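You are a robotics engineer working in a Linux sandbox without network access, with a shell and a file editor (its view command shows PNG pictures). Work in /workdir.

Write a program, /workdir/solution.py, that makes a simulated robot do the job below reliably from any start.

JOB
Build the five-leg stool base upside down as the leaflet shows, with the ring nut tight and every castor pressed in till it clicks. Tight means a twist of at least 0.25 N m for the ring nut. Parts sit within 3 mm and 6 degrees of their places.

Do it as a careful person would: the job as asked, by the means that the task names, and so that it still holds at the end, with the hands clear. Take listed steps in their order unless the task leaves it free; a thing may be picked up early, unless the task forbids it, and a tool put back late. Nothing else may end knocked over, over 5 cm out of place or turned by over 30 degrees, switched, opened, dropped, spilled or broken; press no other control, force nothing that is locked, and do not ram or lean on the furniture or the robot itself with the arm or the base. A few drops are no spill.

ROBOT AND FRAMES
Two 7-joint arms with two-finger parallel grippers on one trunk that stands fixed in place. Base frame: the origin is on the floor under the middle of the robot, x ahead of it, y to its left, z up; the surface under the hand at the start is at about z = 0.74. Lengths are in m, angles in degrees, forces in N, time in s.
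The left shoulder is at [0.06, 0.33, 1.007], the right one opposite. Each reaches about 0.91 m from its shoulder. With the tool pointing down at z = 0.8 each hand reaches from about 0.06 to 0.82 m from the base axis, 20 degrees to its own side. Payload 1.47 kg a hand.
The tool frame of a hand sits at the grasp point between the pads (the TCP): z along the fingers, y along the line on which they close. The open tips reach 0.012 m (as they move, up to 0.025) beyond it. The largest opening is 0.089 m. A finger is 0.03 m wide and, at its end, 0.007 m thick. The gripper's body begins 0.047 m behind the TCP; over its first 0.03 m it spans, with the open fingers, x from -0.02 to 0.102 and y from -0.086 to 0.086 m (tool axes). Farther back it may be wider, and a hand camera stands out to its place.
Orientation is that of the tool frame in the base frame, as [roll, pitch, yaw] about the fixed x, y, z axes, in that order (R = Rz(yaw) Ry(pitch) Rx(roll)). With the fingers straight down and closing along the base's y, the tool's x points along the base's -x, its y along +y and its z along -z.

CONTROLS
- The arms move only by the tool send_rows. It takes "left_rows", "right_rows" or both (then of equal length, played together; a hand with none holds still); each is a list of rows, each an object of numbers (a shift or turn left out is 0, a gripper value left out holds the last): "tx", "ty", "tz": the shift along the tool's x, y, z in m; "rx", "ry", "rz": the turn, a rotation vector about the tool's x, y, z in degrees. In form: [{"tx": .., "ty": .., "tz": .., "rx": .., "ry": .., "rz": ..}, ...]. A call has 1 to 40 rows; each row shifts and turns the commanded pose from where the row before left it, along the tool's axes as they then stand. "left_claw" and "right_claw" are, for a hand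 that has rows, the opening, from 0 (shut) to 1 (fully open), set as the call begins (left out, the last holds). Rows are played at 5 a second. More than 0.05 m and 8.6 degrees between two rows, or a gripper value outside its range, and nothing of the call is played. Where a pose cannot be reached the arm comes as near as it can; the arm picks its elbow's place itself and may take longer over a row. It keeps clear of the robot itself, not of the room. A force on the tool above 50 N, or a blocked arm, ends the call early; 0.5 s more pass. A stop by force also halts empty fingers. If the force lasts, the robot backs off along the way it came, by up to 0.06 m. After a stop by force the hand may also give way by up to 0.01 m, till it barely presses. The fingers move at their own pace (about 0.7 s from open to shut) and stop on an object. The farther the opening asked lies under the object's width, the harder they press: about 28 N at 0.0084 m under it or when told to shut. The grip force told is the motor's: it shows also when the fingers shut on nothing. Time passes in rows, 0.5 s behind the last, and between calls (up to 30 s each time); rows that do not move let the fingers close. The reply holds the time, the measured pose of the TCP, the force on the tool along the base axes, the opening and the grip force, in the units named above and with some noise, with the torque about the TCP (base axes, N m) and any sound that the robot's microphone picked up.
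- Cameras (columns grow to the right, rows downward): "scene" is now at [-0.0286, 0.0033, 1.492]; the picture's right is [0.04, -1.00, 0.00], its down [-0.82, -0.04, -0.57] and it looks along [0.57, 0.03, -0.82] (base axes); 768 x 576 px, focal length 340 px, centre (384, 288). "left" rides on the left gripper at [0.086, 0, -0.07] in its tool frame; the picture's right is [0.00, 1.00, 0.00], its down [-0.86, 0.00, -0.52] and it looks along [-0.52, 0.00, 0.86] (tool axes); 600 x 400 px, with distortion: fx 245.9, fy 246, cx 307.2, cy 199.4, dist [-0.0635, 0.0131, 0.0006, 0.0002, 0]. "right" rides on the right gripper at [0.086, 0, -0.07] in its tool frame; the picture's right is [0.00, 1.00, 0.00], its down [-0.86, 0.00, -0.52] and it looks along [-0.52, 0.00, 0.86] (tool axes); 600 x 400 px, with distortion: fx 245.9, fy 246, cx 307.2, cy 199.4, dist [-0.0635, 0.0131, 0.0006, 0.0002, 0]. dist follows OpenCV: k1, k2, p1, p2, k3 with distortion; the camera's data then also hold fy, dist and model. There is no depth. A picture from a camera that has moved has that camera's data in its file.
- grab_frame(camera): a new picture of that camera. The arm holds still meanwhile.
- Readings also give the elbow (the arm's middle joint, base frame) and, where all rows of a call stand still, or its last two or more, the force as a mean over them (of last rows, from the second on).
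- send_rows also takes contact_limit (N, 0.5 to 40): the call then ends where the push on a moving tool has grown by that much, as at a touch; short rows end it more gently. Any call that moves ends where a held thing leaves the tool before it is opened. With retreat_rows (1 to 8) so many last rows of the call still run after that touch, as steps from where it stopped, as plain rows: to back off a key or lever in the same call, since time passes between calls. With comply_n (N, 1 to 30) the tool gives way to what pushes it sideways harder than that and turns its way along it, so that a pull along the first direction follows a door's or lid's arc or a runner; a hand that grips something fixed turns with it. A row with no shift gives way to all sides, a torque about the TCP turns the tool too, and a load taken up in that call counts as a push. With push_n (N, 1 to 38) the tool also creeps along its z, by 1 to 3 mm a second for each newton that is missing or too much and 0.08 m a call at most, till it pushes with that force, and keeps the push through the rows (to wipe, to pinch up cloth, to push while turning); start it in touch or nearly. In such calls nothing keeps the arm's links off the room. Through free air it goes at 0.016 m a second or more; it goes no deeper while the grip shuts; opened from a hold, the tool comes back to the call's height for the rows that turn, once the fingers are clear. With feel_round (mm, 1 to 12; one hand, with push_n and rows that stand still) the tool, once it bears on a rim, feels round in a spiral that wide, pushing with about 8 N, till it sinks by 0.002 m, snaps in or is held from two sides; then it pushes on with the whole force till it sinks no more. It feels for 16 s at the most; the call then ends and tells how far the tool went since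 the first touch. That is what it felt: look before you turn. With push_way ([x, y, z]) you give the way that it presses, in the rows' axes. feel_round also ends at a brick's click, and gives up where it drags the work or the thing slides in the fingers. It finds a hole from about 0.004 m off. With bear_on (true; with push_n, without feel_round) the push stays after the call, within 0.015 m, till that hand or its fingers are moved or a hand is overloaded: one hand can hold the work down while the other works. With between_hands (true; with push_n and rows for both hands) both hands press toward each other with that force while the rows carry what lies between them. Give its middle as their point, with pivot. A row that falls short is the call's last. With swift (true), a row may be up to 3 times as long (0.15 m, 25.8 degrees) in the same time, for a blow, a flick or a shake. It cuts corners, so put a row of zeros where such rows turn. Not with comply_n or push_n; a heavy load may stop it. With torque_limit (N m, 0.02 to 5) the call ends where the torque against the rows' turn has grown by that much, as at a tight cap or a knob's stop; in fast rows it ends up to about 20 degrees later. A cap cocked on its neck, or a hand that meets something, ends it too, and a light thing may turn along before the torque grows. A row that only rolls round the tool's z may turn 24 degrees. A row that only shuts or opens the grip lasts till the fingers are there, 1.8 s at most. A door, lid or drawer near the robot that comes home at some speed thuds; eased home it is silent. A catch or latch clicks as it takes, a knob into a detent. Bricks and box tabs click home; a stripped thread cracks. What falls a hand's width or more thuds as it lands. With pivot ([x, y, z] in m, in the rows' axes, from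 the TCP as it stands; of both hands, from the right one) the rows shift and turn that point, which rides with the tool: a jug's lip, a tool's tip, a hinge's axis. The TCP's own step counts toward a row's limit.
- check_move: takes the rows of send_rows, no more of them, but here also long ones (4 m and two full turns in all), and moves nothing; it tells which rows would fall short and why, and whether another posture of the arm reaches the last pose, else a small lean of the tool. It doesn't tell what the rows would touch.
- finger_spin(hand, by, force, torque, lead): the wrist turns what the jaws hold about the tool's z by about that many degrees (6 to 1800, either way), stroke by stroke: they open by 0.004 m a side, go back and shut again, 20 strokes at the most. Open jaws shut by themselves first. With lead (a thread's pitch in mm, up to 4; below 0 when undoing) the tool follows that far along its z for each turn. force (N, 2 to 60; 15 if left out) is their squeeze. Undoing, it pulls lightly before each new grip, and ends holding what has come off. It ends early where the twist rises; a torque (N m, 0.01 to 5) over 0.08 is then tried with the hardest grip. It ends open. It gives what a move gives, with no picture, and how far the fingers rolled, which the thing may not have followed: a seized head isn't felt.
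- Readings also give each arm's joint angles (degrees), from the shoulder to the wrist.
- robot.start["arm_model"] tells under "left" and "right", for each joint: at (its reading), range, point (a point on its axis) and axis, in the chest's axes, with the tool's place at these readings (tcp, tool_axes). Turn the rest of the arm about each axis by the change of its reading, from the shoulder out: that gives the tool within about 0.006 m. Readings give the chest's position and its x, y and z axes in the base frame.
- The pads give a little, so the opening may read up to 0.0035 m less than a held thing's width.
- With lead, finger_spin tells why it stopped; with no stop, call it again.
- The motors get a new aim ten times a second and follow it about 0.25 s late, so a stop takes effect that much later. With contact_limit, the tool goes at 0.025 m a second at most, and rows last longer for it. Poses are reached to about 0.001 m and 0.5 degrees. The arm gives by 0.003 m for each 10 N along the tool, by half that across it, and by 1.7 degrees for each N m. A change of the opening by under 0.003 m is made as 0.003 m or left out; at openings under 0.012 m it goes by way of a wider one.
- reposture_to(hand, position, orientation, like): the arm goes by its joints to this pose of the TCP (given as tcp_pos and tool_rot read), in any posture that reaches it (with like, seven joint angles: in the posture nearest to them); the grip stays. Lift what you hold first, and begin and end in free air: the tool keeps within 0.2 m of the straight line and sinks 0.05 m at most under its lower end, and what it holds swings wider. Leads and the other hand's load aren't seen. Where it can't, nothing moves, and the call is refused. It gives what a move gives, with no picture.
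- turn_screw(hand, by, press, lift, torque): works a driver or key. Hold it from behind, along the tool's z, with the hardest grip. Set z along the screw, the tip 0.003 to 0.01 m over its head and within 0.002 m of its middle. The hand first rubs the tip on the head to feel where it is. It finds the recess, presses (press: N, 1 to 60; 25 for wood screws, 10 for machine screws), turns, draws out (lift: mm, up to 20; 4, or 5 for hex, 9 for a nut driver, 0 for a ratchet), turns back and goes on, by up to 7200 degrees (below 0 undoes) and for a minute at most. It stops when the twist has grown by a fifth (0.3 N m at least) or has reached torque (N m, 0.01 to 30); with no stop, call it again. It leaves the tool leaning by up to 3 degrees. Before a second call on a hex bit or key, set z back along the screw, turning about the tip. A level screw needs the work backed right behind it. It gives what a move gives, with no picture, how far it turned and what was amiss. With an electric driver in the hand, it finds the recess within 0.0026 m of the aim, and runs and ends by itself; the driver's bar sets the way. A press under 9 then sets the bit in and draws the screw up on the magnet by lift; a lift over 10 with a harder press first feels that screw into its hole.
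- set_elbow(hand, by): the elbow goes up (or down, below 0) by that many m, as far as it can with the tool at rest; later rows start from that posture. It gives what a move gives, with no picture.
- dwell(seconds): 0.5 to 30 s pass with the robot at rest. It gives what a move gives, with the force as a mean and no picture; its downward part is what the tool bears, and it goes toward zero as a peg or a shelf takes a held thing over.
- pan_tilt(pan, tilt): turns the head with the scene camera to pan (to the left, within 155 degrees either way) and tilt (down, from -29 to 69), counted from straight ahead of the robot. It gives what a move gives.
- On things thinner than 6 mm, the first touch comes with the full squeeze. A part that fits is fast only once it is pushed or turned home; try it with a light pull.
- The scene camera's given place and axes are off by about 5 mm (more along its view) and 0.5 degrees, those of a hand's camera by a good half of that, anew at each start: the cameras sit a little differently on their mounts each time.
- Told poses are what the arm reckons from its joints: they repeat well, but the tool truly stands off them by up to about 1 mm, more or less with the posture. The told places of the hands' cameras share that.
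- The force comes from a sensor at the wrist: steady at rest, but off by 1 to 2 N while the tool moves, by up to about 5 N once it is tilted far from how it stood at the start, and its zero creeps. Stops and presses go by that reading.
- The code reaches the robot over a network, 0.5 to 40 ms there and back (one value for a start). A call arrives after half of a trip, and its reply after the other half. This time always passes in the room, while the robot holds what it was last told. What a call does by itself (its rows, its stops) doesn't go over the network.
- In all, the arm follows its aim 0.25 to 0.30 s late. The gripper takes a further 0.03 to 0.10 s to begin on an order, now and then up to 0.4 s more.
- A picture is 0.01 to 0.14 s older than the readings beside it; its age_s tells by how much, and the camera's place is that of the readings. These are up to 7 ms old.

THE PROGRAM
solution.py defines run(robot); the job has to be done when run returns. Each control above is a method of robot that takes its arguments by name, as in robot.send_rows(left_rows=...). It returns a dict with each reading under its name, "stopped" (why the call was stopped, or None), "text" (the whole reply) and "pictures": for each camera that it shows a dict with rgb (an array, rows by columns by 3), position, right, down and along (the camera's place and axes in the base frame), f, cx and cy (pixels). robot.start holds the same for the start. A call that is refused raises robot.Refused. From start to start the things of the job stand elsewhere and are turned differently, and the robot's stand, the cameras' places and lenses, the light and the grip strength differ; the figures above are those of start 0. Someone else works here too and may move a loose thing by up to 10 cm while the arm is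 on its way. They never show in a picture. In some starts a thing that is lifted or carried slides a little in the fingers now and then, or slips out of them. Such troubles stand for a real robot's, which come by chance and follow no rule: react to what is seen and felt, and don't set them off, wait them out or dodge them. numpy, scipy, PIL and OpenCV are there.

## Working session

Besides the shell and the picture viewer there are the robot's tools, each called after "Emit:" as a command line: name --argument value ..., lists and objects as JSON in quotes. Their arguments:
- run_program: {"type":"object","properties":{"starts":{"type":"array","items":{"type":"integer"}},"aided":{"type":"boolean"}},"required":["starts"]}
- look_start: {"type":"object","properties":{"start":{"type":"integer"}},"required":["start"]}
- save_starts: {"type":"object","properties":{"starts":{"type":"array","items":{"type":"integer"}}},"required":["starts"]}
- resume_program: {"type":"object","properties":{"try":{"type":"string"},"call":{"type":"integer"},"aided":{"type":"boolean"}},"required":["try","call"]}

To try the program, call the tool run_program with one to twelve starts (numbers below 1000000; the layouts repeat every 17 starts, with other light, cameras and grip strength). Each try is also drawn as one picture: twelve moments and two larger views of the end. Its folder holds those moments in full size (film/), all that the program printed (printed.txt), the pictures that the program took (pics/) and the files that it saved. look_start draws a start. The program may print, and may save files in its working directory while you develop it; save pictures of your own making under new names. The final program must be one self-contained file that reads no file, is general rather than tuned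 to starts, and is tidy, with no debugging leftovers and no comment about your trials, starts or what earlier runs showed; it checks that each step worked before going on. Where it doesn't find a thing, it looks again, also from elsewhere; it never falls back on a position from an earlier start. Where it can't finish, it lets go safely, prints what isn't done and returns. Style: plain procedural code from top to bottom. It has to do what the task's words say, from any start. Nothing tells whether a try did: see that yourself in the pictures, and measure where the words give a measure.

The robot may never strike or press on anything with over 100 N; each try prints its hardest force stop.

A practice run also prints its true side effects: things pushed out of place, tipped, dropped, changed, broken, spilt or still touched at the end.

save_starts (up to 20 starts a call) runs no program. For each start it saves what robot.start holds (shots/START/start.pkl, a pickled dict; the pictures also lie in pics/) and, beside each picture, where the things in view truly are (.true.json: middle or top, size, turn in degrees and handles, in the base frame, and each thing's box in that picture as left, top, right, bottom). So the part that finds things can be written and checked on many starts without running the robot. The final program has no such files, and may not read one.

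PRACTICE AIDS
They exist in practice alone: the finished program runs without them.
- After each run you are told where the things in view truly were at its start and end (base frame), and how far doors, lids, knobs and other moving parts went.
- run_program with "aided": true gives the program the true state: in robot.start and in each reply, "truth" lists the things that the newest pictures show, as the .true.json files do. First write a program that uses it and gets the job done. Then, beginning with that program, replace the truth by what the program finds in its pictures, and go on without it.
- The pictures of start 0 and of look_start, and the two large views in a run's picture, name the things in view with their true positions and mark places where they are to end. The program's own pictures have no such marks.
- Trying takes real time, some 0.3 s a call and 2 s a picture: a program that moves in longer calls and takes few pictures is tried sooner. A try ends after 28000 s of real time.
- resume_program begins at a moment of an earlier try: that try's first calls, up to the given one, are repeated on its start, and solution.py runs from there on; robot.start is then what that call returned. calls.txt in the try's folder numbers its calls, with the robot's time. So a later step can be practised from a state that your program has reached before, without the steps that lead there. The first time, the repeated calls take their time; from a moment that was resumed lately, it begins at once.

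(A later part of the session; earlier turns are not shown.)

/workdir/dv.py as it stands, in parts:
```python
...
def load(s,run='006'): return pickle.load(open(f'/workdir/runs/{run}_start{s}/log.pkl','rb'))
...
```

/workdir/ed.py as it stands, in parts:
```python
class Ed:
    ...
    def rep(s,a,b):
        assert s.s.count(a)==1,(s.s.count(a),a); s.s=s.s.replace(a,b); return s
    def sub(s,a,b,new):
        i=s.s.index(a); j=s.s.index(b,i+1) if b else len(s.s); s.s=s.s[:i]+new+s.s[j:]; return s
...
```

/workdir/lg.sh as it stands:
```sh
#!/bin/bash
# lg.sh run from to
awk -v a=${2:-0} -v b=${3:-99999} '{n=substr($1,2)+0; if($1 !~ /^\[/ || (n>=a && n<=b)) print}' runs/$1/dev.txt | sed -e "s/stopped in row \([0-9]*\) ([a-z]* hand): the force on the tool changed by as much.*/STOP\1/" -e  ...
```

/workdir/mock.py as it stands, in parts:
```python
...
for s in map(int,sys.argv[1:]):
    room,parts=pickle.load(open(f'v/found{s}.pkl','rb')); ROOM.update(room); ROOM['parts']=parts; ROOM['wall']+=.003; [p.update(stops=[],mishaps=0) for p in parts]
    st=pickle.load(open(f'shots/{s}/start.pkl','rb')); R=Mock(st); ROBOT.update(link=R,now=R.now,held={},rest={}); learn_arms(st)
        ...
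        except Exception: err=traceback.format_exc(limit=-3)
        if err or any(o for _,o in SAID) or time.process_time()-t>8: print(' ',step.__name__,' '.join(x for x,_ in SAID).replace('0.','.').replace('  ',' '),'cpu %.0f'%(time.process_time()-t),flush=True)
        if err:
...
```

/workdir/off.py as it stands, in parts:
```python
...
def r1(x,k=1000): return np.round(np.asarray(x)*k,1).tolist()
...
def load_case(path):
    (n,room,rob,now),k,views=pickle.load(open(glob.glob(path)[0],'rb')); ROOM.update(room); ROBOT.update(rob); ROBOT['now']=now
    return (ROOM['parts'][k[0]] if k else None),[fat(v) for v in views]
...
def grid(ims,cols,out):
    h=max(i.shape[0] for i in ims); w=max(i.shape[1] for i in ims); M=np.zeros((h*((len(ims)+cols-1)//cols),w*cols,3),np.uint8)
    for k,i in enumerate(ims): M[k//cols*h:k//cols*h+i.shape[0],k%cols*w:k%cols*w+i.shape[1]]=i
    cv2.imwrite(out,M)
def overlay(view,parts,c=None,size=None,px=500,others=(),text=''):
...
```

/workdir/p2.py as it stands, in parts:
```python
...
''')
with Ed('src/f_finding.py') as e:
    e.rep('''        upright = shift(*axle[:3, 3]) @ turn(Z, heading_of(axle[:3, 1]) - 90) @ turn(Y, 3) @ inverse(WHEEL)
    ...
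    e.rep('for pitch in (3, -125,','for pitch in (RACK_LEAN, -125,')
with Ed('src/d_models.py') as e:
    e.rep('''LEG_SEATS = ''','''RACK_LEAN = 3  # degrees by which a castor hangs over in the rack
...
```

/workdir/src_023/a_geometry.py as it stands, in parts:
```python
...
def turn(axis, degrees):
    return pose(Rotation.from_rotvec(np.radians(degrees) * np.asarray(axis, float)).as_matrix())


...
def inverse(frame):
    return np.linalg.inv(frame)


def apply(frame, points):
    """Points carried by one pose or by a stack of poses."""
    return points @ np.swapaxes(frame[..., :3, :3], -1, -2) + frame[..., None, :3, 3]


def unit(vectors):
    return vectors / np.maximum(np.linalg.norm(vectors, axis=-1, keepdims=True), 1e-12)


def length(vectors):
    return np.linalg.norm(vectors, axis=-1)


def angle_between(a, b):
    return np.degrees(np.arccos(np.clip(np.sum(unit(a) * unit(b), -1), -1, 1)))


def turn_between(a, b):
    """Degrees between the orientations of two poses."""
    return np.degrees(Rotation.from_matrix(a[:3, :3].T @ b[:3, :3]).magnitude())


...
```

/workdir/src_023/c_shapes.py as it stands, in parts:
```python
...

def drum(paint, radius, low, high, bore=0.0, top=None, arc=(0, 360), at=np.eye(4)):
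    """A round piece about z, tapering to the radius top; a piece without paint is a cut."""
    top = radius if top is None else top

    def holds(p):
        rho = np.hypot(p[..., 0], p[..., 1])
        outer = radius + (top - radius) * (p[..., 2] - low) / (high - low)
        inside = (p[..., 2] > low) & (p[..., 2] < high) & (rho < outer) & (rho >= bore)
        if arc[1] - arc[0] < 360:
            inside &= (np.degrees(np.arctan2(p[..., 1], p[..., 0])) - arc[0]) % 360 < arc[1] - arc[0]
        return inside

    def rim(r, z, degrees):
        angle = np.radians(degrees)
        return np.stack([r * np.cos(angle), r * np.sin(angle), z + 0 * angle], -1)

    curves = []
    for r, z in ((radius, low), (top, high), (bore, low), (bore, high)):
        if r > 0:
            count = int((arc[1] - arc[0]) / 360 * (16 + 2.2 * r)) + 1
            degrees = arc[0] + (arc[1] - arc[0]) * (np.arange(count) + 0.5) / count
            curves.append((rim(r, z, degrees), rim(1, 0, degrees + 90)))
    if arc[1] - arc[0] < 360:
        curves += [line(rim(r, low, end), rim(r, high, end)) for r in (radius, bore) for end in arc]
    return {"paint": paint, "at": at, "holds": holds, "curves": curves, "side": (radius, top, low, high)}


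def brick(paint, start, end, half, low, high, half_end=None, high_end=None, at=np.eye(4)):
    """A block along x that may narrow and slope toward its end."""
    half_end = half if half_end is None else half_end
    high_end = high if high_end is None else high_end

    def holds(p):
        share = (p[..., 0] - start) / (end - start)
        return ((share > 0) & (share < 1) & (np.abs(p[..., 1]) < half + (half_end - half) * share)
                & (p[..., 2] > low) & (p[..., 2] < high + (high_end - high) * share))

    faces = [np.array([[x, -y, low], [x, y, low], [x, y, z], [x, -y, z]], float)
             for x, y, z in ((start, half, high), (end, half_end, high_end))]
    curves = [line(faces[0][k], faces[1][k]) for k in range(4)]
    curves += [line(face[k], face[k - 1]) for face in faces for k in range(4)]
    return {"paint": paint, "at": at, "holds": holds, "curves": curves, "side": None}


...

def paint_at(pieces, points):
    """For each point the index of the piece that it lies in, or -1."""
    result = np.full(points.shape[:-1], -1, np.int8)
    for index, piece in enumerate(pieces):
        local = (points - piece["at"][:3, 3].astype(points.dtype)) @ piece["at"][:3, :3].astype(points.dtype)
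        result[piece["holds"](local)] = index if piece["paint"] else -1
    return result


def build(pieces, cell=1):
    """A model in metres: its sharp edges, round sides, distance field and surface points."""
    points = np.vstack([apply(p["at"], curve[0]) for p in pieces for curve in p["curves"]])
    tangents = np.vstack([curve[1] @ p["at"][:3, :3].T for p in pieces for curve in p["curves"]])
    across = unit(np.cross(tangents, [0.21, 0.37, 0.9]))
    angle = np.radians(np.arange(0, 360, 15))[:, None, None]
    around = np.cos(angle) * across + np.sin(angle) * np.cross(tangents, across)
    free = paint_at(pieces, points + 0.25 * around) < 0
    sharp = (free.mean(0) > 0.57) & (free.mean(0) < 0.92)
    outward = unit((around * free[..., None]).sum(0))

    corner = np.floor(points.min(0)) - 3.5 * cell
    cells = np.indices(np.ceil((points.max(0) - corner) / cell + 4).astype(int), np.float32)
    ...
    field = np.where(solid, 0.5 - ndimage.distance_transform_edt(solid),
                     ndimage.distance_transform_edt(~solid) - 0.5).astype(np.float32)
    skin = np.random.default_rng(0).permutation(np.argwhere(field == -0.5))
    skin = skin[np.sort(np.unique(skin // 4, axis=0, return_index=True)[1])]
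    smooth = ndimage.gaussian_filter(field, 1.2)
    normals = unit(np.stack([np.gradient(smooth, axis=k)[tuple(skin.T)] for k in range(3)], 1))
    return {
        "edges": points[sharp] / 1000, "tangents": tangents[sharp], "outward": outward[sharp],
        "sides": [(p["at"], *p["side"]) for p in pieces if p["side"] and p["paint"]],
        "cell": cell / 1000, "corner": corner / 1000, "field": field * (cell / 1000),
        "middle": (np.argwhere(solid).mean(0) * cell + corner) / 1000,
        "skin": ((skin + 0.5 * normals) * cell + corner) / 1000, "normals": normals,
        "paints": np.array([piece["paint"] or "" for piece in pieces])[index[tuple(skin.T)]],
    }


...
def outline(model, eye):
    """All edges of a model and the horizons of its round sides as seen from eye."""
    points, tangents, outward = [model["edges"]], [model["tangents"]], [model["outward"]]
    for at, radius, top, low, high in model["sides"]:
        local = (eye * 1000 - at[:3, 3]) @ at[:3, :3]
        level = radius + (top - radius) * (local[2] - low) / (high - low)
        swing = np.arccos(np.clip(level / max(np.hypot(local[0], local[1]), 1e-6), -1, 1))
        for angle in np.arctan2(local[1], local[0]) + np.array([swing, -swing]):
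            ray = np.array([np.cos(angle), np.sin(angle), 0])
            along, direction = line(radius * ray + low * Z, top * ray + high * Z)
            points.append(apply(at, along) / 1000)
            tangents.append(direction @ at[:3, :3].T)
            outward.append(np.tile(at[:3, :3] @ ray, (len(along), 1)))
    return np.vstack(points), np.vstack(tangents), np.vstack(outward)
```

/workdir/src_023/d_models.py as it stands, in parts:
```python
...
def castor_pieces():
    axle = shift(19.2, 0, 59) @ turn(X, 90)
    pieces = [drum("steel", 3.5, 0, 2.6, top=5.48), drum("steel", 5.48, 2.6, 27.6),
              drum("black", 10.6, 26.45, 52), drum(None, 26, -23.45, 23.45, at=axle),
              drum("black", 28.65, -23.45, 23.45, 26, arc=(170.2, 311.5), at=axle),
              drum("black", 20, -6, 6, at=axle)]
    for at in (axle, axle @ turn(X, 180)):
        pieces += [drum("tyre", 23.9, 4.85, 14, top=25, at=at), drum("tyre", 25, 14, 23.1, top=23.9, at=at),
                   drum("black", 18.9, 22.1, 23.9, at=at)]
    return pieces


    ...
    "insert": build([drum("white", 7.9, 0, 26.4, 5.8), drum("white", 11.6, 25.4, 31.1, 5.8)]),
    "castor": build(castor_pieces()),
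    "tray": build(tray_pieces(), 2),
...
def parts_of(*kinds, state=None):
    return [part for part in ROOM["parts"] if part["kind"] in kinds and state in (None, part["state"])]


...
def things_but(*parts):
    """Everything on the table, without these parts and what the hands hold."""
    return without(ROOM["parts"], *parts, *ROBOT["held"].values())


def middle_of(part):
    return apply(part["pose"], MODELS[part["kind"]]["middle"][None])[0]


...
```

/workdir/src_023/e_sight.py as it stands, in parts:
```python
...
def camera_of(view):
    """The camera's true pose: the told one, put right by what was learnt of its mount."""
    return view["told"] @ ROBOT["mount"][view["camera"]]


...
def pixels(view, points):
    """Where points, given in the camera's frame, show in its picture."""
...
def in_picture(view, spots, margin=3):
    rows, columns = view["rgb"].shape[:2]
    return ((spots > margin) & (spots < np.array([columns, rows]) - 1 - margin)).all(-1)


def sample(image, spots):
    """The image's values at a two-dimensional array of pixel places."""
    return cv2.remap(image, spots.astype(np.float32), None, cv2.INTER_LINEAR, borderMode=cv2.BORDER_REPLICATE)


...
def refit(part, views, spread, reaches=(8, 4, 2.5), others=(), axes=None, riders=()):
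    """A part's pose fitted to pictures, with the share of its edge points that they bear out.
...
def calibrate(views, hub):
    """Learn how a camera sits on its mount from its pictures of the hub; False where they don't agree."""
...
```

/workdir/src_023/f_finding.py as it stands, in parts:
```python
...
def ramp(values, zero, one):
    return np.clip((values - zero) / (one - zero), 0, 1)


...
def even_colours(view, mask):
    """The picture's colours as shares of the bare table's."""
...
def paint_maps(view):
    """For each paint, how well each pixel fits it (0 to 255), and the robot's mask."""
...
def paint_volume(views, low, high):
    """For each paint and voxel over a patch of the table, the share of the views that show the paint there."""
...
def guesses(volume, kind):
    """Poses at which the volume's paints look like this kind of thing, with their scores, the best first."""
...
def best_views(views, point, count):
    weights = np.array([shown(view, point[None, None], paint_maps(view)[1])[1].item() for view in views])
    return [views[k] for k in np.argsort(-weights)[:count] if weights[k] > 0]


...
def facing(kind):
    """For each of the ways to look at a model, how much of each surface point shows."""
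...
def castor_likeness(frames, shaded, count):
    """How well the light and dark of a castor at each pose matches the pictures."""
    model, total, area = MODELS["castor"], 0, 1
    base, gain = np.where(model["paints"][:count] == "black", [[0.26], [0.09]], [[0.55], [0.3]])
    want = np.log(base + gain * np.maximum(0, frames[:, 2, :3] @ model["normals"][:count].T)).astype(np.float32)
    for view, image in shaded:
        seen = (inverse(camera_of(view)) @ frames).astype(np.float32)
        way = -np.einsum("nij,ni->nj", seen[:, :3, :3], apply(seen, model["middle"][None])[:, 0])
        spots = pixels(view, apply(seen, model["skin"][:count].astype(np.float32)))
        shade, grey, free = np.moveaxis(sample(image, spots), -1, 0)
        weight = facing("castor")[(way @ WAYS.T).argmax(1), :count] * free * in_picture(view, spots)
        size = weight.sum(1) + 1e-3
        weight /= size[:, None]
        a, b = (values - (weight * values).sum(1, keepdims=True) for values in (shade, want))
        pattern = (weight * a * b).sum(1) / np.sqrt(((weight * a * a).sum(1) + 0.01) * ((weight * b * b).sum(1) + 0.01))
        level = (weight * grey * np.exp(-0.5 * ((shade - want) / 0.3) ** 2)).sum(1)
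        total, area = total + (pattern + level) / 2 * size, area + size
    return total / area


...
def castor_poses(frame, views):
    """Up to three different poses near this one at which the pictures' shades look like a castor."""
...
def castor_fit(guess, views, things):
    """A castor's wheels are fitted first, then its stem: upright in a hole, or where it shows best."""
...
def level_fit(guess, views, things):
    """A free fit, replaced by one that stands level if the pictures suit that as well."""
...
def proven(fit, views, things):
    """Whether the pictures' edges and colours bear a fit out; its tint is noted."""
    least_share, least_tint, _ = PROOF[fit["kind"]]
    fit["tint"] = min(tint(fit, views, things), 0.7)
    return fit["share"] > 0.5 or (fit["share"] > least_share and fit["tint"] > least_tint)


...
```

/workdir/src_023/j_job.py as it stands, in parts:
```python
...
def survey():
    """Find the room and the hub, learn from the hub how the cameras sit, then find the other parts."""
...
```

View /tmp/m.png

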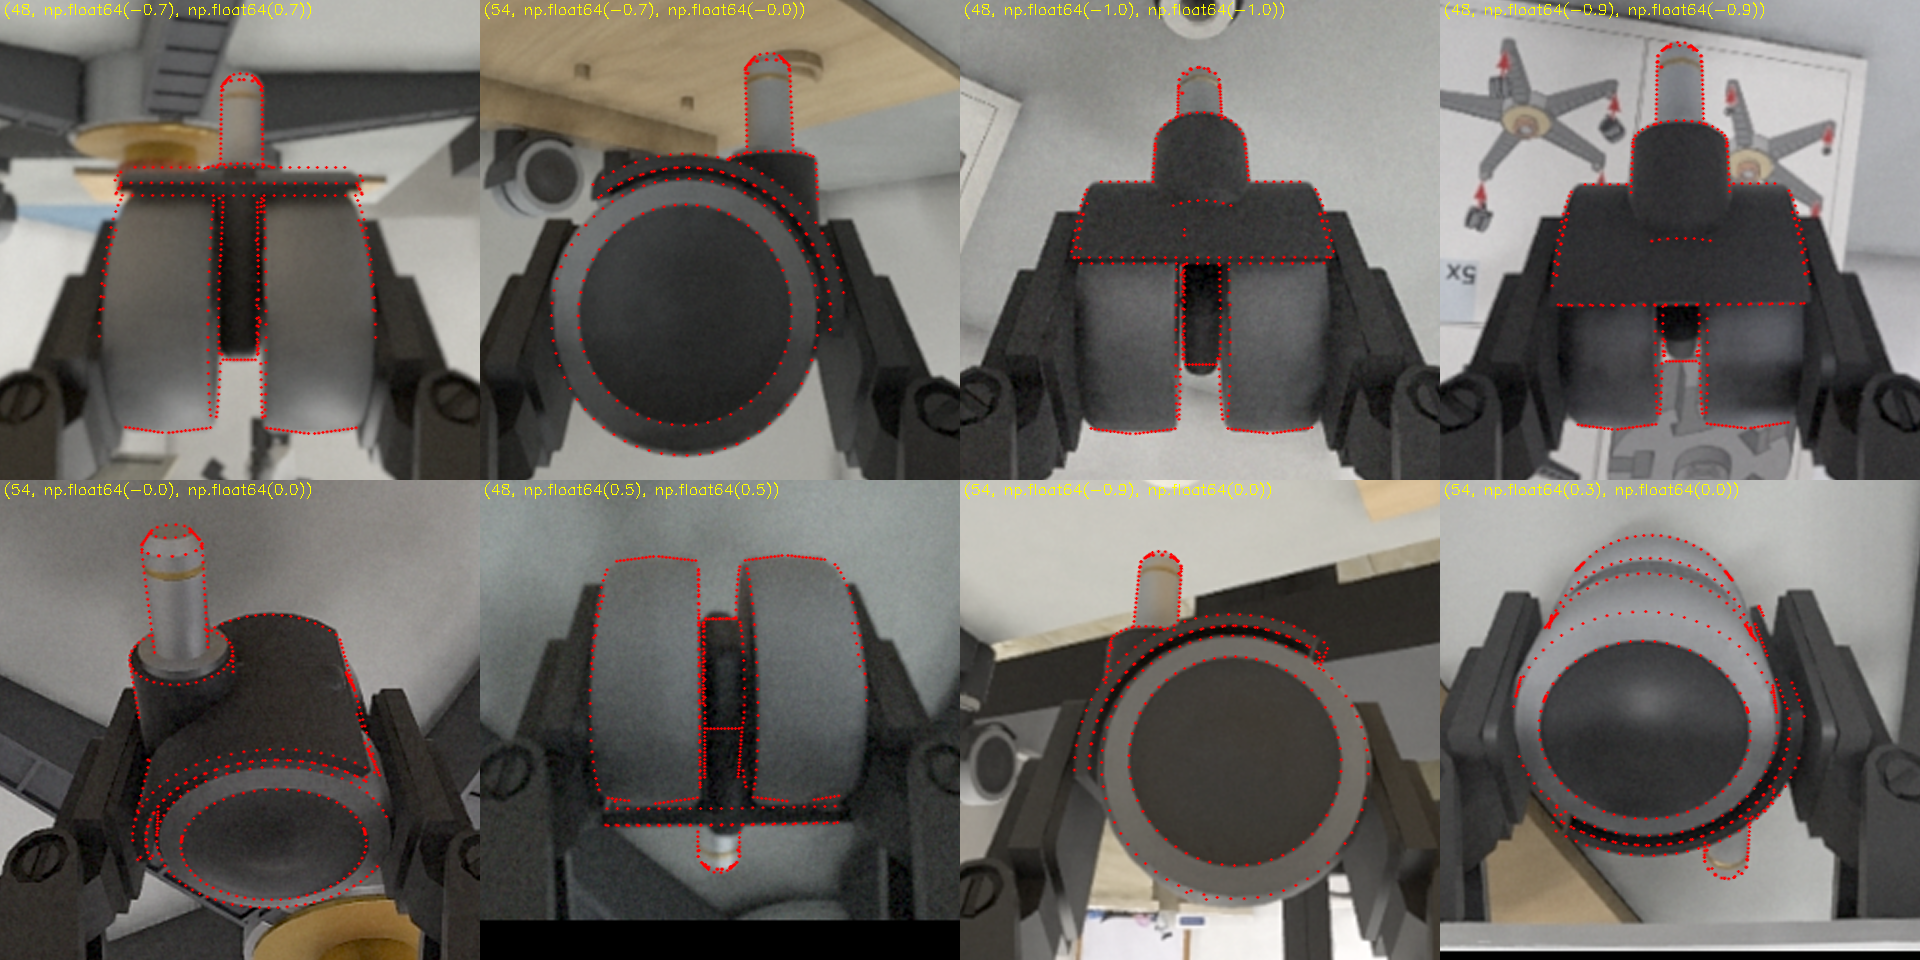

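```bash
cd /workdir && export OMP_NUM_THREADS=1 && python - <<'E'
from ed import Ed
with Ed('src/c_shapes.py') as e:
    e.rep('''def drum(paint, radius, low, high, bore=0.0, top=None, arc=(0, 360), at=np.eye(4)):''','''def drum(paint, radius, low, high, bore=0.0, top=None, arc=(0, 360), at=np.eye(4), density=1.0):''')
    e.sub('''    curves = []
    for r, z in''','''def brick''','''    rims, lines = [], []
    for r, z in ((radius, low), (top, high), (bore, low), (bore, high)):
        if r > 0:
            count = int((arc[1] - arc[0]) / 360 * (16 + 2.2 * r) * density) + 1
            degrees = arc[0] + (arc[1] - arc[0]) * (np.arange(count) + 0.5) / count
            rims.append((rim(r, z, degrees), rim(1, 0, degrees + 90)))
    if arc[1] - arc[0] < 360:
        lines = [(rim(r, low, end), rim(r, high, end)) for r in (radius, bore) for end in arc]
    return {"paint": paint, "at": at, "holds": holds, "rims": rims, "lines": lines, "side": (radius, top, low, high)}


''')
    e.sub('''    curves = [line(faces''','''def paint_at''','''    lines = list(zip(*faces)) + [(face[k], face[k - 1]) for face in faces for k in range(4)]
    return {"paint": paint, "at": at, "holds": holds, "rims": [], "lines": lines, "side": None}


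def line(a, b, density):
    """Points along a straight edge, and its direction at each."""
    count = int((np.sqrt(length(b - a)) * 1.3 + 0.37) * density) + 1
    share = (np.arange(count)[:, None] + 0.7) / (count + 0.4)
    return a + (b - a) * share, np.tile(unit(b - a), (count, 1))


''')
    e.sub('''def build(pieces, cell=1):''','''    across = unit(''','''def build(pieces, cell=1, density=1.0):
    """A model in metres: its sharp edges, round sides, distance field and surface points."""
    curves = [(p["at"], *curve) for p in pieces for curve in p["rims"] + [line(*ends, density) for ends in p["lines"]]]
    points = np.vstack([apply(at, along) for at, along, _ in curves])
    tangents = np.vstack([direction @ at[:3, :3].T for at, _, direction in curves])
''')
    e.rep('''if p["side"] and p["paint"]],
''','''if p["side"] and p["paint"]], "density": density,
''')
    e.rep('''line(radius * ray + low * Z, top * ray + high * Z)''','''line(radius * ray + low * Z, top * ray + high * Z, model["density"])''')
with Ed('src/d_models.py') as e:
    e.sub('''    pieces = [drum("steel", 3.5''','''    for at in (axle''','''    pieces = [drum("steel", 3.5, 0, 2.6, top=5.48, density=0.5), drum("steel", 5.48, 2.6, 27.6, density=0.5),
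              drum("black", 10.6, 26.45, 52), drum(None, 26, -23.45, 23.45, at=axle),
              drum("black", 28.65, -23.45, 23.45, 26, arc=(170.2, 310), at=axle),
              drum("black", 11.3, -3.8, 3.8, at=axle), brick("black", 0, 26, 10, -3.8, 3.8, at=axle @ turn(Z, 240))]
''')
    e.rep('build(castor_pieces())','build(castor_pieces(), density=2.5)')
with Ed('src/f_finding.py') as e:
    e.rep('''    return fit["share"] > 0.5 or (fit["share"] > least_share and fit["tint"] > least_tint)''','''    return fit["share"] > least_share and fit["tint"] >= least_tint * ramp(fit["share"], 0.55, least_share)''')
E
mkdir -p v/old && cp v/found*.pkl v/old/ && (python t10.py 0 1 2 3 4 5 6 7 8 > /tmp/a.txt 2>&1 & python t10.py 9 10 11 12 13 14 15 16 > /tmp/b.txt 2>&1; wait) ; cat /tmp/a.txt /tmp/b.txt
```

```text
Still running in the background as job /tmp/bash_jobs.1000/575a25803871 (pid 9591).
```

```bash
cd /workdir && ./lg.sh 023_start92 672 700 170; ./lg.sh 023_start99 1060 1200 150 | grep -v "^[0-9]* *\(right\|left\) {cl: 5}" | head -70
```

```text
673 right {cl: 5} F [-.2 -.5 1.2] w 60.5 z 784.1 Tz .07 
674 gripped True w 48.0
678 line_up leg [673.1 -55 762.5] lean 45 cost 4.4
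680 held castor [.5] .5 [-1.2 -.9 -1.8 .3 1.2 0] w 48.0
680 see leg True [.46] [-.2 5.3 0 0 0 -.6]
683 held castor [.48] .48 [-1.4 -.9 -1.2 .4 .7 -.1] w 48.0
683 see leg True [.47] [-1.2 .2 0 0 0 .3]
683 offset [.3 -.1 60.7]
685 right {cl: 5 cn: 2} F [.7 -.2 2.1] w 48.0 z 852.9 Tz .03 STOP4
686 right {push_n: 8 feel_round: 4 push_way: [.73 -.01 .69]} F [-.6 -.6 2.4] w 48.0 z 830.6 Tz -.01 the right tool went since the first touch: [.0029 -.0038 -.022] | stop
686 lowered [2.4 -4.2 3.9]
688 SWIVEL castor
688 grip left castor [670.5 -50 764] [0 0 1] fit cost .2 lean 15 w 48
693 see castor True [.58] [.6 -4.6 0 0 0 .1]
695 left {cl: 5} F [.6 -.2 -.4] w 59.2 z 834.0 Tz -.02 
696 gripped True w 48.0
697 press [.6 -4.6 1.5] turn [-.2 0 .1]
698 left {} F [-3.8 2.8 8.9] w 48.0 z 833.7 Tz .0 
699 left {} F [-4.8 3.7 14.1] w 48.0 z 833.6 Tz .01 
700 left {} F [-3.7 2.7 16.9] w 48.0 z 833.3 Tz .0 
1070 fit castor 4 .49 [1 0 -.1] 
1070 found castor .49 [.1 1.4 4.8 -4.7 3.4 .3] None
1070 grip right castor [457.4 -266.7 768.3] [1 0 -.1] carry cost 1.2 lean 52 w 48
1074 see castor True [.55] [.8 -1 1 -.2 -.4 .7]
1077 gripped True w 48.4
1081 line_up leg [627.1 -170.1 763.7] lean 45 cost 4.4
1083 held castor [.19] .33 [-17.7 .2 12.4 -.3 -15.5 -.5] w 48.4
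1083 see leg True [.45] [-.4 3 0 0 0 1.4]
1086 held castor [.33] .45 [-.4 .1 .9 -.1 .2 -.6] w 48.4
1086 see leg True [.44 .28 .31 .41 .41 .37 .39] [.8 .7 0 0 0 -.3]
1086 offset [-.2 .2 59.5]
1088 right {cl: 5 cn: 2} F [.3 -.1 .4] w 48.4 z 850.6 Tz .01 STOP7
1089 right {cl: 15 cn: 2} F [-.1 -.1 .8] w 48.0 z 849.4 Tz .04 STOP5
1090 right {cl: 15 cn: 2} F [-.1 -.8 1.7] w 48.0 z 848.5 Tz .03 STOP5
1091 right {push_n: 8 feel_round: 4 push_way: [.52 0 .85]} F [.2 4.3 5.2] w 48.0 z 843.4 Tz -.03 the right tool went since the first touch: [.0024 -.0
1092 right {cl: 15 cn: 2} F [-.5 1.2 4.8] w 48.0 z 832.9 Tz .02 
1092 lowered [4.9 -7.9 -2.1]
1092 FAILED fit_castor the castor is not in its socket
1092 RECOVER castor
1093 dwell right {seconds: 1} F [-.5 1.1 4.6] w 48.0 z 832.9 Tz .0 
1094 right {cl: 15} F [.1 -.5 -.2] w 48.0 z 880.1 Tz .0 
1094 FIND_STOOL
1104 see hub True [.54] [.4 .4 0 0 0 .7]
1106 put [725 -4.5 751.4] [1 0 0] lean 61 cost .0 
1108 held castor [.28] .37 [-7.9 -1.7 5.3 1.2 -10.1 2] w 48.0
1110 right {cl: 3} F [.7 -.9 .6] w 48.0 z 791.0 Tz .09 STOP4
1112 HUNT castor
1128 fit castor 4 .52 [.8 0 -.6] 
1128 found castor .52 [.2 -18.3 36.3 38 0 .3] None
1128 FIT_CASTOR castor
1128 grip right castor [725.2 -22.8 787.8] [.8 0 -.6] carry cost 1.0 lean 9 w 48
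1133 see castor True [.57] [.4 -.6 .3 .1 -.1 -.2]
1136 gripped True w 48.0
1139 put [457.2 -71.9 751.4] [1 0 0] lean 29 cost 12.2 
1141 held castor [.53] .53 [.1 .8 -1 -.1 .1 0] w 48.0
1143 right {cl: 3} F [.4 0 .5] w 48.0 z 775.6 Tz -.01 STOP10
1145 HUNT castor
1157 fit castor 4 .49 [1 0 -.1] 
1157 found castor .49 [.9 -1.7 5.8 4.5 3.4 .1] None
1157 grip right castor [458.2 -73.6 757.2] [1 0 -.1] carry cost 1.2 lean 52 w 48
1161 see castor True [.57] [.2 -.4 1 .1 -.2 -.1]
1164 gripped True w 48.0
1167 line_up leg [630.3 -169 763.6] lean 45 cost 4.4
1169 held castor [.2] .31 [-14.6 .1 14.2 -.6 -11.6 -.2] w 48.0
1169 see leg True [.28 .28 .54] [.5 2.2 0 0 0 .5]
1172 held castor [.28] .34 [.3 -.2 1.6 0 -1.1 -.4] w 48.0
1172 see leg True [.53] [.3 .6 0 0 0 -.1]
1175 held castor [.28] .34 [-.4 -.4 1.9 .3 -1.4 -1.9] w 48.0
1175 see leg True [.56] [-.9 -.6 0 0 0 .3]
1178 held castor [.3] .33 [-.6 -.6 1.6 .3 -.1 -.4] w 48.0
1178 see leg True [.3 .5] [0 .2 0 0 0 0]
1178 offset [-.1 -.6 60.3]
1180 right {cl: 5 cn: 2} F [.2 -1.8 .4] w 48.0 z 858.3 Tz .03 STOP5
1181 right {cl: 15 cn: 2} F [.8 -3.4 8] w 48.0 z 843.3 Tz .08 
1182 right {cl: 15 cn: 2} F [1.9 -6 10.2] w 48.0 z 839.5 Tz .04 
1182 lowered [5.4 -9 1.7]
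1184 SWIVEL castor
1184 grip right castor [632.6 -166.1 765.1] [0 0 1] fit cost .2 lean 15 w 48
1189 see castor False [.24 .25 .23 .23 .24 .24 .24] [0 0 0 0 0 0]
1189 FAILED swivel the castor is not where it was
1189 FAILED fit_castor the castor is not where it was
1189 RECOVER castor
1190 dwell right {seconds: 1} F [.3 .2 .5] w 59.2 z 907.0 Tz -.01 
1192 FIND_STOOL
  File "<string>" line 113 in run
  File "/workdir/src/j_job.py" line 409 in run
  persist(step next_part(kind))
  ~~~~~~~^^^^^^^^^^^^^^^^^^^^^^^
  File "/workdir/src/j_job.py" line 108 in persist
  recover(part attempt in (2 5))
```

```bash
cat /tmp/a.txt /tmp/b.txt
```

```text
0 [True, True, True] front 0.223 wall -0.567 cpu 86
    H .40F | P .62F | N .65F | L .59F .58F .58F .56F .54F | I .56F(-3,-1,0) .60F .60F .53F .58F(-2,-1,0) | C .53F .54F? .51F? .50F .35
1 [True, True, True] front 0.224 wall -0.565 cpu 63
    H .47F | P .65F | N .69F | L .58F .63F .53F .52F .53F | I .62F .63F .59F .60F .58F | C .54? .55F .54F? .52F .53F
2 [True, True, True] front 0.223 wall -0.515 cpu 62
    H .49F | P .67F | N .67 | L .61 .57F .58F .53F .52F | I .63F .64F .54 .52 .59(0,2,1) | C .52F .53F? .49 .48 .45?
3 [True, True, True] front 0.326 wall -0.569 cpu 70
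    H .41F | P .60F | N .61 | L .61F .59F .59F .57F .56F | I .63F .55F(-1,0,4) .57F .57F .59F | C .55F .54F? .51F .49? .43(0,-3,0)
4 [True, True, True] front 0.224 wall -0.573 cpu 78
    H .43F | P .58F | N .63F | L .56F .55F .53F .53F .50F | I .58F .57F(-1,-2,1) .53F(-3,-2,0) .58F(-2,-2,1) .42(1,1,3) | C .52F .48 .50F(-2,-1,-1) .45? MISSING
5 [True, True, True] front 0.373 wall -0.570 cpu 64
    H .34F | P .65F(2,1,2) | N .65F | L .55F .54F .50F(0,-3,0) .48F .48 | I .60F .64F .60F .62F .43F(3,1,0) | C .53F? .52F? .53F .49 .49
6 [True, True, True] front 0.323 wall -0.513 cpu 69
    H .35F | P .60F | N .63F | L .52F .49F .48F .47F .47F | I .62F .63F .57F(-3,-1,1) .57F .60F | C .57F? .52F .51F .52F .44F?
7 [True, True, True] front 0.379 wall -0.516 cpu 83
    H .41F | P .55F | N .59F | L .58F .56 .53F .53(1,1,-2) .52F | I .57F(-1,-2,0) .62F .64F .59F .63F | C .54F .52F .52F? .43? MISSING
8 [True, True, True] front 0.325 wall -0.616 cpu 84
    H .39F | P .64F | N .62 | L .59F .55F .54F .52(1,-2,4) .50F | I .63F .61F .63F .59F .61F | C .49? .48 .51 .51? MISSING
9 [True, True, True] front 0.233 wall -0.567 cpu 65
    H .37F(1,2,1) | P .64F(3,1,1) | N .66F(2,3,0) | L .61F .60F .53F .52(2,-1,3) .51F | I .63F .64F(2,1,3) .63F .55F .59F | C .58F .51? .56F .56F(0,2,-2) .49?
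10 [True, True, True] front 0.225 wall -0.613 cpu 77
    H .35F | P .67F | N .56F | L .54F(-1,-2,0) .53F .47F .42F .41(3,-1,-1) | I .61F .64F .66F .58F .50F | C .56F .55? .52F .54F .46?
11 [True, True, True] front 0.177 wall -0.571 cpu 104
    H .48F? | P .64F | N .49F | L .56F .53F .52F .51F .52F | I .65F .60F .58F .60F .50F | C .55F? .53F .48? .54F .39(0,11,12)
12 [True, True, True] front 0.375 wall -0.618 cpu 62
    H .39F | P .65F | N .68F | L .58F .55F .54F(2,-2,0) .49(3,1,-1) .49(2,0,3) | I .67F .64F .64F .63F .55F | C .59F .56? .52 .49? .54(2,-2,1)
13 [True, True, True] front 0.272 wall -0.523 cpu 67
    H .46F | P .64F | N .56F | L .55 .53F .49F .45F .44F | I .62F .61F .58F .58F .56F | C .52? .53 .54F? .52F .55F
14 [True, True, True] front 0.372 wall -0.515 cpu 71
    H .34F | P .53F | N .60 | L .56F .55F .55F .54F .50 | I .58F .61F .57F .58F .50F | C .52F? .51F .49F .45? .44(0,-3,-1)
15 [True, True, True] front 0.377 wall -0.567 cpu 70
    H .36F | P .54F | N .54F(0,1,3) | L .59F .56F .53F .52F .52F | I .58F .60F .59F(-2,-1,0) .61F .50F | C .53F? .53F .50F .50F .47?
16 [True, True, True] front 0.275 wall -0.518 cpu 67
    H .38F | P .59F | N .63F | L .53F .46F .46F .45 .44F | I .64F .57F .58F .56F .54F | C .53F .52F .48 .48? .43?
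```

```bash
cd /workdir && export OMP_NUM_THREADS=1 && cat > t35.py <<'E'
exec(open('off.py').read())
for s in range(17):
    old=[p for p in pickle.load(open(f'v/old/found{s}.pkl','rb'))[1] if p['kind']=='castor']; new=[p for p in pickle.load(open(f'v/found{s}.pkl','rb'))[1] if p['kind']=='castor']
    o=[]
    for p in old:
        q=min(new,key=lambda q:length(middle_of(q)-middle_of(p))); d=length(middle_of(q)-middle_of(p))*1000; a=turn_between(p['pose'],q['pose'])
        o.append('%.2f%s t%.2f z%.1f'%(p['share'],'F'*p['firm'],p['tint'],p['pose'][2,2])+('->%.2f%s'%(q['share'],'F'*q['firm'])+(' %.0fmm %.0fd'%(d,a) if d>2 or a>5 else '') if d<30 else '->NONE'))
    print(s,' | '.join(o).replace('0.','.'))
E
python t35.py
```

```text
0 .56F t.70 z1.0->.53F | .53F t.70 z1.0->.50F | .56F t.63 z1.0->.54F | .52F t.70 z1.0->.51F | .39 t.70 z-.7->.35 3mm 5d
1 .58F t.65 z1.0->.55F | .56 t.70 z1.0->.54 | .55F t.70 z1.0->.52F | .56F t.64 z1.0->.54F | .57F t.57 z1.0->.53F
2 .54F t.70 z1.0->.52F | .55F t.66 z1.0->.53F | .48 t.70 z-.5->.49 | .47 t.70 z1.0->.48 | .45 t.70 z-.3->.45
3 .58F t.70 z1.0->.55F | .56F t.70 z1.0->.54F | .55F t.68 z1.0->.51F | .47 t.70 z-.0->.49 | .43 t.70 z-.6->.43
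4 .55F t.70 z1.0->.52F | .53F t.65 z1.0->.50F | .50 t.70 z1.0->.48 | .44 t.70 z.0->.45 | .42 t.70 z.0->NONE
5 .54F t.67 z1.0->.53F | .55F t.64 z1.0->.53F | .52F t.70 z1.0->.52F | .50 t.70 z-.4->.49 | .45 t.70 z.0->.49 0mm 5d
6 .58F t.66 z1.0->.57F | .54F t.70 z1.0->.52F | .53F t.70 z1.0->.51F | .53F t.67 z1.0->.52F | .47 t.70 z1.0->.44F
7 .55F t.70 z1.0->.54F | .53F t.70 z1.0->.52F | .52F t.70 z1.0->.52F | .46 t.70 z.0->NONE | .42 t.70 z-.0->.43
8 .52 t.63 z1.0->.48 | .49 t.70 z.0->.49 | .52 t.58 z1.0->.51 | .52 t.58 z1.0->.51 | .47 t.70 z-.3->NONE
9 .60F t.63 z1.0->.56F | .59F t.64 z1.0->.58F | .60F t.60 z1.0->.56F | .50 t.70 z-.0->.51 | .51 t.64 z1.0->.49
10 .58F t.70 z1.0->.56F | .56 t.70 z1.0->.55 | .57F t.64 z1.0->.54F | .54F t.70 z1.0->.52F | .46 t.70 z-.0->.46
11 .57F t.65 z1.0->.55F | .55F t.69 z1.0->.53F | .56F t.58 z1.0->.54F | .47 t.70 z-.0->.48 | .45 t.59 z1.0->.39 1mm 180d
12 .63F t.57 z1.0->.59F | .58 t.63 z1.0->.56 | .51 t.70 z-.0->.49 | .57 t.56 z1.0->.54 | .52 t.67 z-.1->.52
13 .53 t.70 z.0->.53 | .58F t.55 z1.0->.55F | .51 t.70 z.0->.52 | .55F t.59 z1.0->.54F | .53F t.64 z1.0->.52F
14 .53F t.70 z1.0->.51F | .52F t.70 z1.0->.52F | .51F t.70 z1.0->.49F | .46 t.70 z-.3->.45 | .45 t.70 z-.9->.44
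15 .56F t.70 z1.0->.53F | .55F t.70 z1.0->.53F | .53F t.70 z1.0->.50F | .53F t.70 z1.0->.50F | .47 t.70 z.2->.47
16 .55F t.70 z1.0->.53F | .55F t.70 z1.0->.52F | .50 t.70 z1.0->.48 | .49 t.65 z1.0->.48 1mm 12d | .47 t.70 z.4->.43
```

```bash
cd /workdir && export OMP_NUM_THREADS=1 && cat > t36.py <<'E'
exec(open('off.py').read())
ims=[]
for s,k in ((4,4),(7,3),(8,4),(11,4)):
    hub,views=load_case(f'runs/01[89]_start{s+17}/c*survey.pkl')
    [calibrate([v for v in views[-8:] if v['camera']==h],hub) for h in HANDS]; hub['pose']=level_fit(hub,views[-8:],[])['pose']; calibrate([v for v in views if v['camera']=='scene'],hub)
    parts=pickle.load(open(f'v/old/found{s}.pkl','rb'))[1]; ROOM['parts']=parts; p=parts_of('castor')[k]; things=things_but(p); c=middle_of(p)
    vs=best_views(views,c,5); f=refit(p,vs,(2,2,2,3,3,3),(3,2.5,2.5),things); print(s,'at old pose %.2f proof %.0f'%(f['share'],f['proof']),r1(c))
    vol=paint_volume(views,c[:2]-.1,c[:2]+.1); G=guesses(vol,'castor')
    for sc,T in [g for g in G if length(middle_of({'kind':'castor','pose':g[1]})-c)<.04][:3]:
        g={'kind':'castor','pose':T}; ps=castor_poses(T,vs); r=castor_fit(g,vs,things)
        print('   guess %.2f'%sc,r1(middle_of(g)-c),'particles',[int(turn_between(q,p['pose'])) for q in ps],'fit %.2f proof %.0f'%(r['share'],r['proof']),int(turn_between(r['pose'],p['pose'])),proven(r,vs,things),round(r['tint'],2))
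    ims+=[overlay(v,[f],c,.13,300) for v in vs[:3]]
grid(ims,6,'/tmp/m.png')
E
python t36.py
```

```text
4 at old pose 0.41 proof 194 [571.1, -466.4, 777.0]
   guess 0.87 [4.0, 4.0, 6.9] particles [51, 171, 173] fit 0.41 proof 196 0 True 0.7
   guess 0.82 [0.0, -0.0, 1.0] particles [63, 82, 51] fit 0.41 proof 193 0 True 0.7
   guess 0.81 [8.0, 4.0, -5.3] particles [166, 161, 172] fit 0.41 proof 192 0 True 0.7
7 at old pose 0.46 proof 399 [410.1, -420.0, 771.2]
   guess 0.81 [0.0, 4.0, -1.9] particles [53, 56, 124] fit 0.19 proof -261 46 False 0.7
   guess 0.80 [12.0, 12.0, 10.0] particles [53, 51, 127] fit 0.19 proof -255 45 False 0.7
   guess 0.78 [8.0, 8.0, 8.9] particles [155, 126, 110] fit 0.22 proof -171 157 False 0.7
8 at old pose 0.48 proof 451 [386.8, -535.4, 773.3]
   guess 0.82 [4.0, 12.0, 7.8] particles [164, 123, 176] fit 0.21 proof -189 144 False 0.67
   guess 0.81 [0.0, 8.0, 6.8] particles [164, 159, 173] fit 0.19 proof -249 107 False 0.66
   guess 0.81 [0.0, 0.0, -1.4] particles [73, 81, 55] fit 0.22 proof -153 146 False 0.62
11 at old pose 0.44 proof 382 [288.8, -442.9, 803.4]
   guess 0.76 [4.0, -0.0, -31.5] particles [111, 25, 109] fit 0.23 proof -153 95 False 0.52
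   guess 0.73 [4.0, -4.0, -37.4] particles [148, 54, 115] fit 0.19 proof -136 157 False 0.54
   guess 0.72 [4.0, -0.0, -37.4] particles [163, 85, 37] fit 0.44 proof 384 0 True 0.57
```

```bash
cd /workdir && export OMP_NUM_THREADS=1 && cat > t37.py <<'E'
# benchmark set: the castors that don't stand firm in the 17 surveys, with their best views
exec(open('off.py').read().replace('/workdir/src/','/workdir/src_023/'))
out=[]
for s in range(int(sys.argv[1]),17,2):
    hub,views=load_case(f'runs/01[89]_start{s+17}/c*survey.pkl')
    [calibrate([v for v in views[-8:] if v['camera']==h],hub) for h in HANDS]; hub['pose']=level_fit(hub,views[-8:],[])['pose']; calibrate([v for v in views if v['camera']=='scene'],hub)
    parts=pickle.load(open(f'v/old/found{s}.pkl','rb'))[1]; ROOM['parts']=parts; out=[]
    for k,p in enumerate(parts):
        if p['kind']!='castor' or p['firm']: continue
        c=middle_of(p); vs=best_views(views,c,5); G=guesses(paint_volume(views,c[:2]-.1,c[:2]+.1),'castor')
        out.append((k,vs,[T for _,T in G if length(middle_of({'kind':'castor','pose':T})-c)<.04][:3]))
    pickle.dump((dict(ROOM),{k:ROBOT[k] for k in('arm','mount','now')},out),open(f'v/bench{s}.pkl','wb'))
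E
python t37.py 0 & python t37.py 1; wait; ls -la v/bench* | head -3
cat > t38.py <<'E'
import sys
exec(open('off.py').read().replace('/workdir/src/',f'/workdir/{sys.argv[1]}/'))
if sys.argv[2:]: exec(open(sys.argv[2]).read())
t=time.process_time(); line_=[]; n=ok=0
for s in range(17):
    room,rob,cases=pickle.load(open(f'v/bench{s}.pkl','rb')); ROOM.update(room); ROBOT.update(rob)
    for k,vs,G in cases:
        p=ROOM['parts'][k]; o=''
        for T in G[:2]:
            r=castor_fit({'kind':'castor','pose':T},vs,things_but(p)); a=turn_between(r['pose'],p['pose'])
            o+='+' if a<14 else 'F' if r['share']>.33 else '-'; n+=1; ok+=a<14
        line_.append(f'{s}{o}')
print(sys.argv[1:],ok,n,' '.join(l for l in line_ if '-' in l or 'F' in l),'cpu %.0f'%(time.process_time()-t))
E
timeout 500 python t38.py src_023 & timeout 500 python t38.py src; wait
```

```text
-rw-r--r-- 1 agent agent 32270888 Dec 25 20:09 v/bench0.pkl
-rw-r--r-- 1 agent agent 27616456 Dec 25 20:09 v/bench1.pkl
-rw-r--r-- 1 agent agent 43313776 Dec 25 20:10 v/bench10.pkl
```

```bash
cd /workdir && export OMP_NUM_THREADS=1 && cat > t39.py <<'E'
# likeness at the true pose against the best false particle, and timing
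import sys
exec(open('off.py').read().replace('/workdir/src/',f'/workdir/{sys.argv[1]}/'))
if sys.argv[2:]: exec(open(sys.argv[2]).read())
o=[]; t=time.process_time(); hit=0
for s in range(17):
    room,rob,cases=pickle.load(open(f'v/bench{s}.pkl','rb')); ROOM.update(room); ROBOT.update(rob)
    for k,vs,G in cases:
        p=ROOM['parts'][k]
        if p['pose'][2,2]>.9: continue
        shaded=[]
        for view in vs:
            mask = paint_maps(view)[1]; red, green, blue = np.moveaxis(even_colours(view, mask), -1, 0)
            shaded.append((view, np.stack([np.log(green), ramp(blue / red, 0.72, 0.86), 1 - mask], -1).astype(np.float32)))
        ps=castor_poses(G[0],vs); L=castor_likeness(np.array([p['pose'],*ps]),shaded,300)
        ax=min([min(a:=angle_between(q[:3,1],p['pose'][:3,1]),180-a) for q in ps],default=99); hit+=ax<15
        o.append('%d:%.2f/%.2f/%.0f'%(s,L[0],L[1] if ps else 0,ax))
print(sys.argv[1:],hit,len(o),' '.join(o).replace('0.','.'),'cpu %.0f'%(time.process_time()-t))
E
timeout 500 python t39.py src_023 & timeout 500 python t39.py src; wait
```

```text
['src_023'] 22 24 0:.71/.72/2 2:.54/.55/19 2:.77/.75/2 3:.74/.77/10 3:.76/.71/6 4:.77/.77/6 4:.62/.72/14 5:.66/.65/19 5:.67/.69/2 7:.68/.70/7 7:.66/.65/8 8:.75/.76/4 8:.62/.56/4 9:.80/.74/9 10:.74/.77/5 11:.78/.80/4 12:.66/.70/8 12:.78/.71/3 13:.65/.65/4 13:.73/.79/5 14:.76/.77/4 14:.74/.74/5 15:.72/.70/4 16:.67/.68/2 cpu 16
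['src'] 20 24 0:.66/.69/3 2:.53/.55/5 2:.72/.74/3 3:.71/.74/7 3:.72/.69/2 4:.70/.71/4 4:.59/.68/4 5:.52/.66/4 5:.59/.64/2 7:.45/.70/49 7:.59/.66/33 8:.74/.73/2 8:.49/.59/51 9:.72/.74/2 10:.68/.72/5 11:.75/.76/3 12:.67/.69/5 12:.74/.75/9 13:.57/.55/6 13:.70/.69/3 14:.66/.73/10 14:.69/.64/37 15:.64/.62/12 16:.61/.58/5 cpu 17
```

```bash
cd /workdir && export OMP_NUM_THREADS=1 && cat > t40.py <<'E'
exec(open('off.py').read())
rows=[]; model=MODELS['castor']; F=facing('castor'); op=F.mean(0)/.18
for s in range(17):
    room,rob,cases=pickle.load(open(f'v/bench{s}.pkl','rb')); ROOM.update(room); ROBOT.update(rob)
    for k,vs,G in cases:
        p=ROOM['parts'][k]; T=p['pose']; sky=np.maximum(0,WAYS@T[2,:3])@F/400/.12
        for view in vs:
            mask = paint_maps(view)[1]; red, green, blue = np.moveaxis(even_colours(view, mask), -1, 0)
            seen=inverse(camera_of(view))@T; way=unit(-seen[:3,:3].T@apply(seen,model['middle'][None])[0]); sp=pixels(view,apply(seen,model['skin'][:300]))
            w=F[(WAYS@way).argmax()]*(sample(mask,sp[None])[0]==0)*in_picture(view,sp); sh=sample(green,sp[None])[0]
            rows+=[(('black','tyre','steel').index(model['paints'][i]),w[i],sh[i],op[i],sky[i],max(0,T[2,:3]@model['normals'][i])) for i in np.flatnonzero(w>0.05)]
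R=np.array(rows)
for c in range(3):
    r=R[R[:,0]==c]; w=np.sqrt(r[:,1])
    for name,cols in (('up',[5]),('open+sky',[3,4]),('sky',[4]),('open+up',[3,5])):
        A=np.column_stack([np.ones(len(r)),r[:,cols]])
        res=optimize.least_squares(lambda x:w*(np.log(np.maximum(A@x,.02))-np.log(r[:,2])),np.full(A.shape[1],.2),loss='soft_l1',f_scale=.15)
        print(c,len(r),name,res.x.round(2),'rms %.3f'%np.sqrt((res.fun**2).sum()/(w**2).sum()))
E
python t40.py
```

```text
0 6503 up [0.27 0.1 ] rms 0.387
0 6503 open+sky [ 0.27 -0.03  0.12] rms 0.383
0 6503 sky [0.25 0.12] rms 0.383
0 6503 open+up [0.24 0.03 0.1 ] rms 0.386
1 6195 up [0.51 0.33] rms 0.390
1 6195 open+sky [0.23 0.25 0.38] rms 0.313
1 6195 sky [0.37 0.49] rms 0.333
1 6195 open+up [0.15 0.46 0.23] rms 0.321
2 673 up [0.6  0.35] rms 0.277
2 673 open+sky [ 0.82 -0.32  0.42] rms 0.277
2 673 sky [0.55 0.38] rms 0.285
2 673 open+up [ 0.71 -0.12  0.36] rms 0.275
```

```bash
cd /workdir && export OMP_NUM_THREADS=1 && python - <<'E'
from ed import Ed
with Ed('src/f_finding.py') as e:
    e.sub('''    base, gain = np.where''','''    for view, image in shaded:
        seen''','''    exposed = facing("castor").mean(0)[:count] / 0.18
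    upward = np.maximum(0, frames[:, 2, :3] @ model["normals"][:count].T)
    want = np.where(model["paints"][:count] == "black", 0.27 + 0.1 * upward, 0.15 + 0.46 * exposed + 0.23 * upward)
    want = np.log(want).astype(np.float32)
''')
E
timeout 500 python t39.py src; cat > /tmp/prof.py <<'E'
exec(open('off.py').read())
import cProfile,pstats
room,rob,cases=pickle.load(open(f'v/bench7.pkl','rb')); ROOM.update(room); ROBOT.update(rob); k,vs,G=cases[0]; p=ROOM['parts'][k]; facing('castor')
cProfile.run("r=castor_fit({'kind':'castor','pose':G[0]},vs,things_but(p))",'/tmp/p'); print(r['share']); pstats.Stats('/tmp/p').sort_stats('cumtime').print_stats(14)
E
python /tmp/prof.py | cut -c1-140 | grep -v '^$'
```

```text
['src'] 23 24 0:.63/.69/6 2:.56/.57/2 2:.72/.76/6 3:.70/.72/7 3:.71/.69/2 4:.72/.73/2 4:.62/.66/8 5:.57/.66/7 5:.63/.66/2 7:.58/.71/53 7:.63/.63/5 8:.76/.76/1 8:.57/.58/1 9:.75/.75/6 10:.72/.75/5 11:.76/.77/2 12:.70/.71/3 12:.70/.75/11 13:.60/.58/4 13:.74/.73/2 14:.70/.76/1 14:.70/.66/5 15:.68/.64/6 16:.65/.65/1 cpu 18
0.19641850468017247
Fri Dec 25 20:20:14 2026    /tmp/p
         224836 function calls in 1.929 seconds
   Ordered by: cumulative time
   List reduced from 237 to 14 due to restriction <14>
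   ncalls  tottime  percall  cumtime  percall filename:lineno(function)
        1    0.000    0.000    1.931    1.931 {built-in method builtins.exec}
        1    0.000    0.000    1.931    1.931 <string>:1(<module>)
        1    0.002    0.002    1.931    1.931 /workdir/src/f_finding.py:272(castor_fit)
        1    0.000    0.000    1.320    1.320 /workdir/src/f_finding.py:274(fitted)
        4    0.000    0.000    1.320    0.330 /workdir/src/e_sight.py:186(refit)
        4    0.026    0.006    1.318    0.329 /workdir/src/e_sight.py:143(align)
       60    0.010    0.000    1.127    0.019 /workdir/src/e_sight.py:111(seen_edges)
       60    0.018    0.000    0.671    0.011 /workdir/src/e_sight.py:97(behind_parts)
     9843    0.661    0.000    0.661    0.000 {method 'reduce' of 'numpy.ufunc' objects}
        1    0.006    0.006    0.609    0.609 /workdir/src/f_finding.py:244(castor_poses)
        7    0.058    0.008    0.555    0.079 /workdir/src/f_finding.py:210(castor_likeness)
      258    0.145    0.001    0.389    0.002 /workdir/src/c_shapes.py:94(distance_to)
       60    0.068    0.001    0.292    0.005 /workdir/src/e_sight.py:73(behind_hands)
```

```bash
cd /workdir && export OMP_NUM_THREADS=1 && cat > /tmp/v.py <<'E'
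exec(open('off.py').read())
room,rob,cases=pickle.load(open(f'v/bench7.pkl','rb')); ROOM.update(room); ROBOT.update(rob); k,vs,G=cases[0]; p=ROOM['parts'][k]
q={'kind':'castor','pose':castor_poses(G[0],vs)[0]}
grid([overlay(v,x,middle_of(p),.12,260) for x in ([],[p],[q]) for v in vs],5,'/tmp/m.png')
E
python /tmp/v.py
```

```text
(no output)
```

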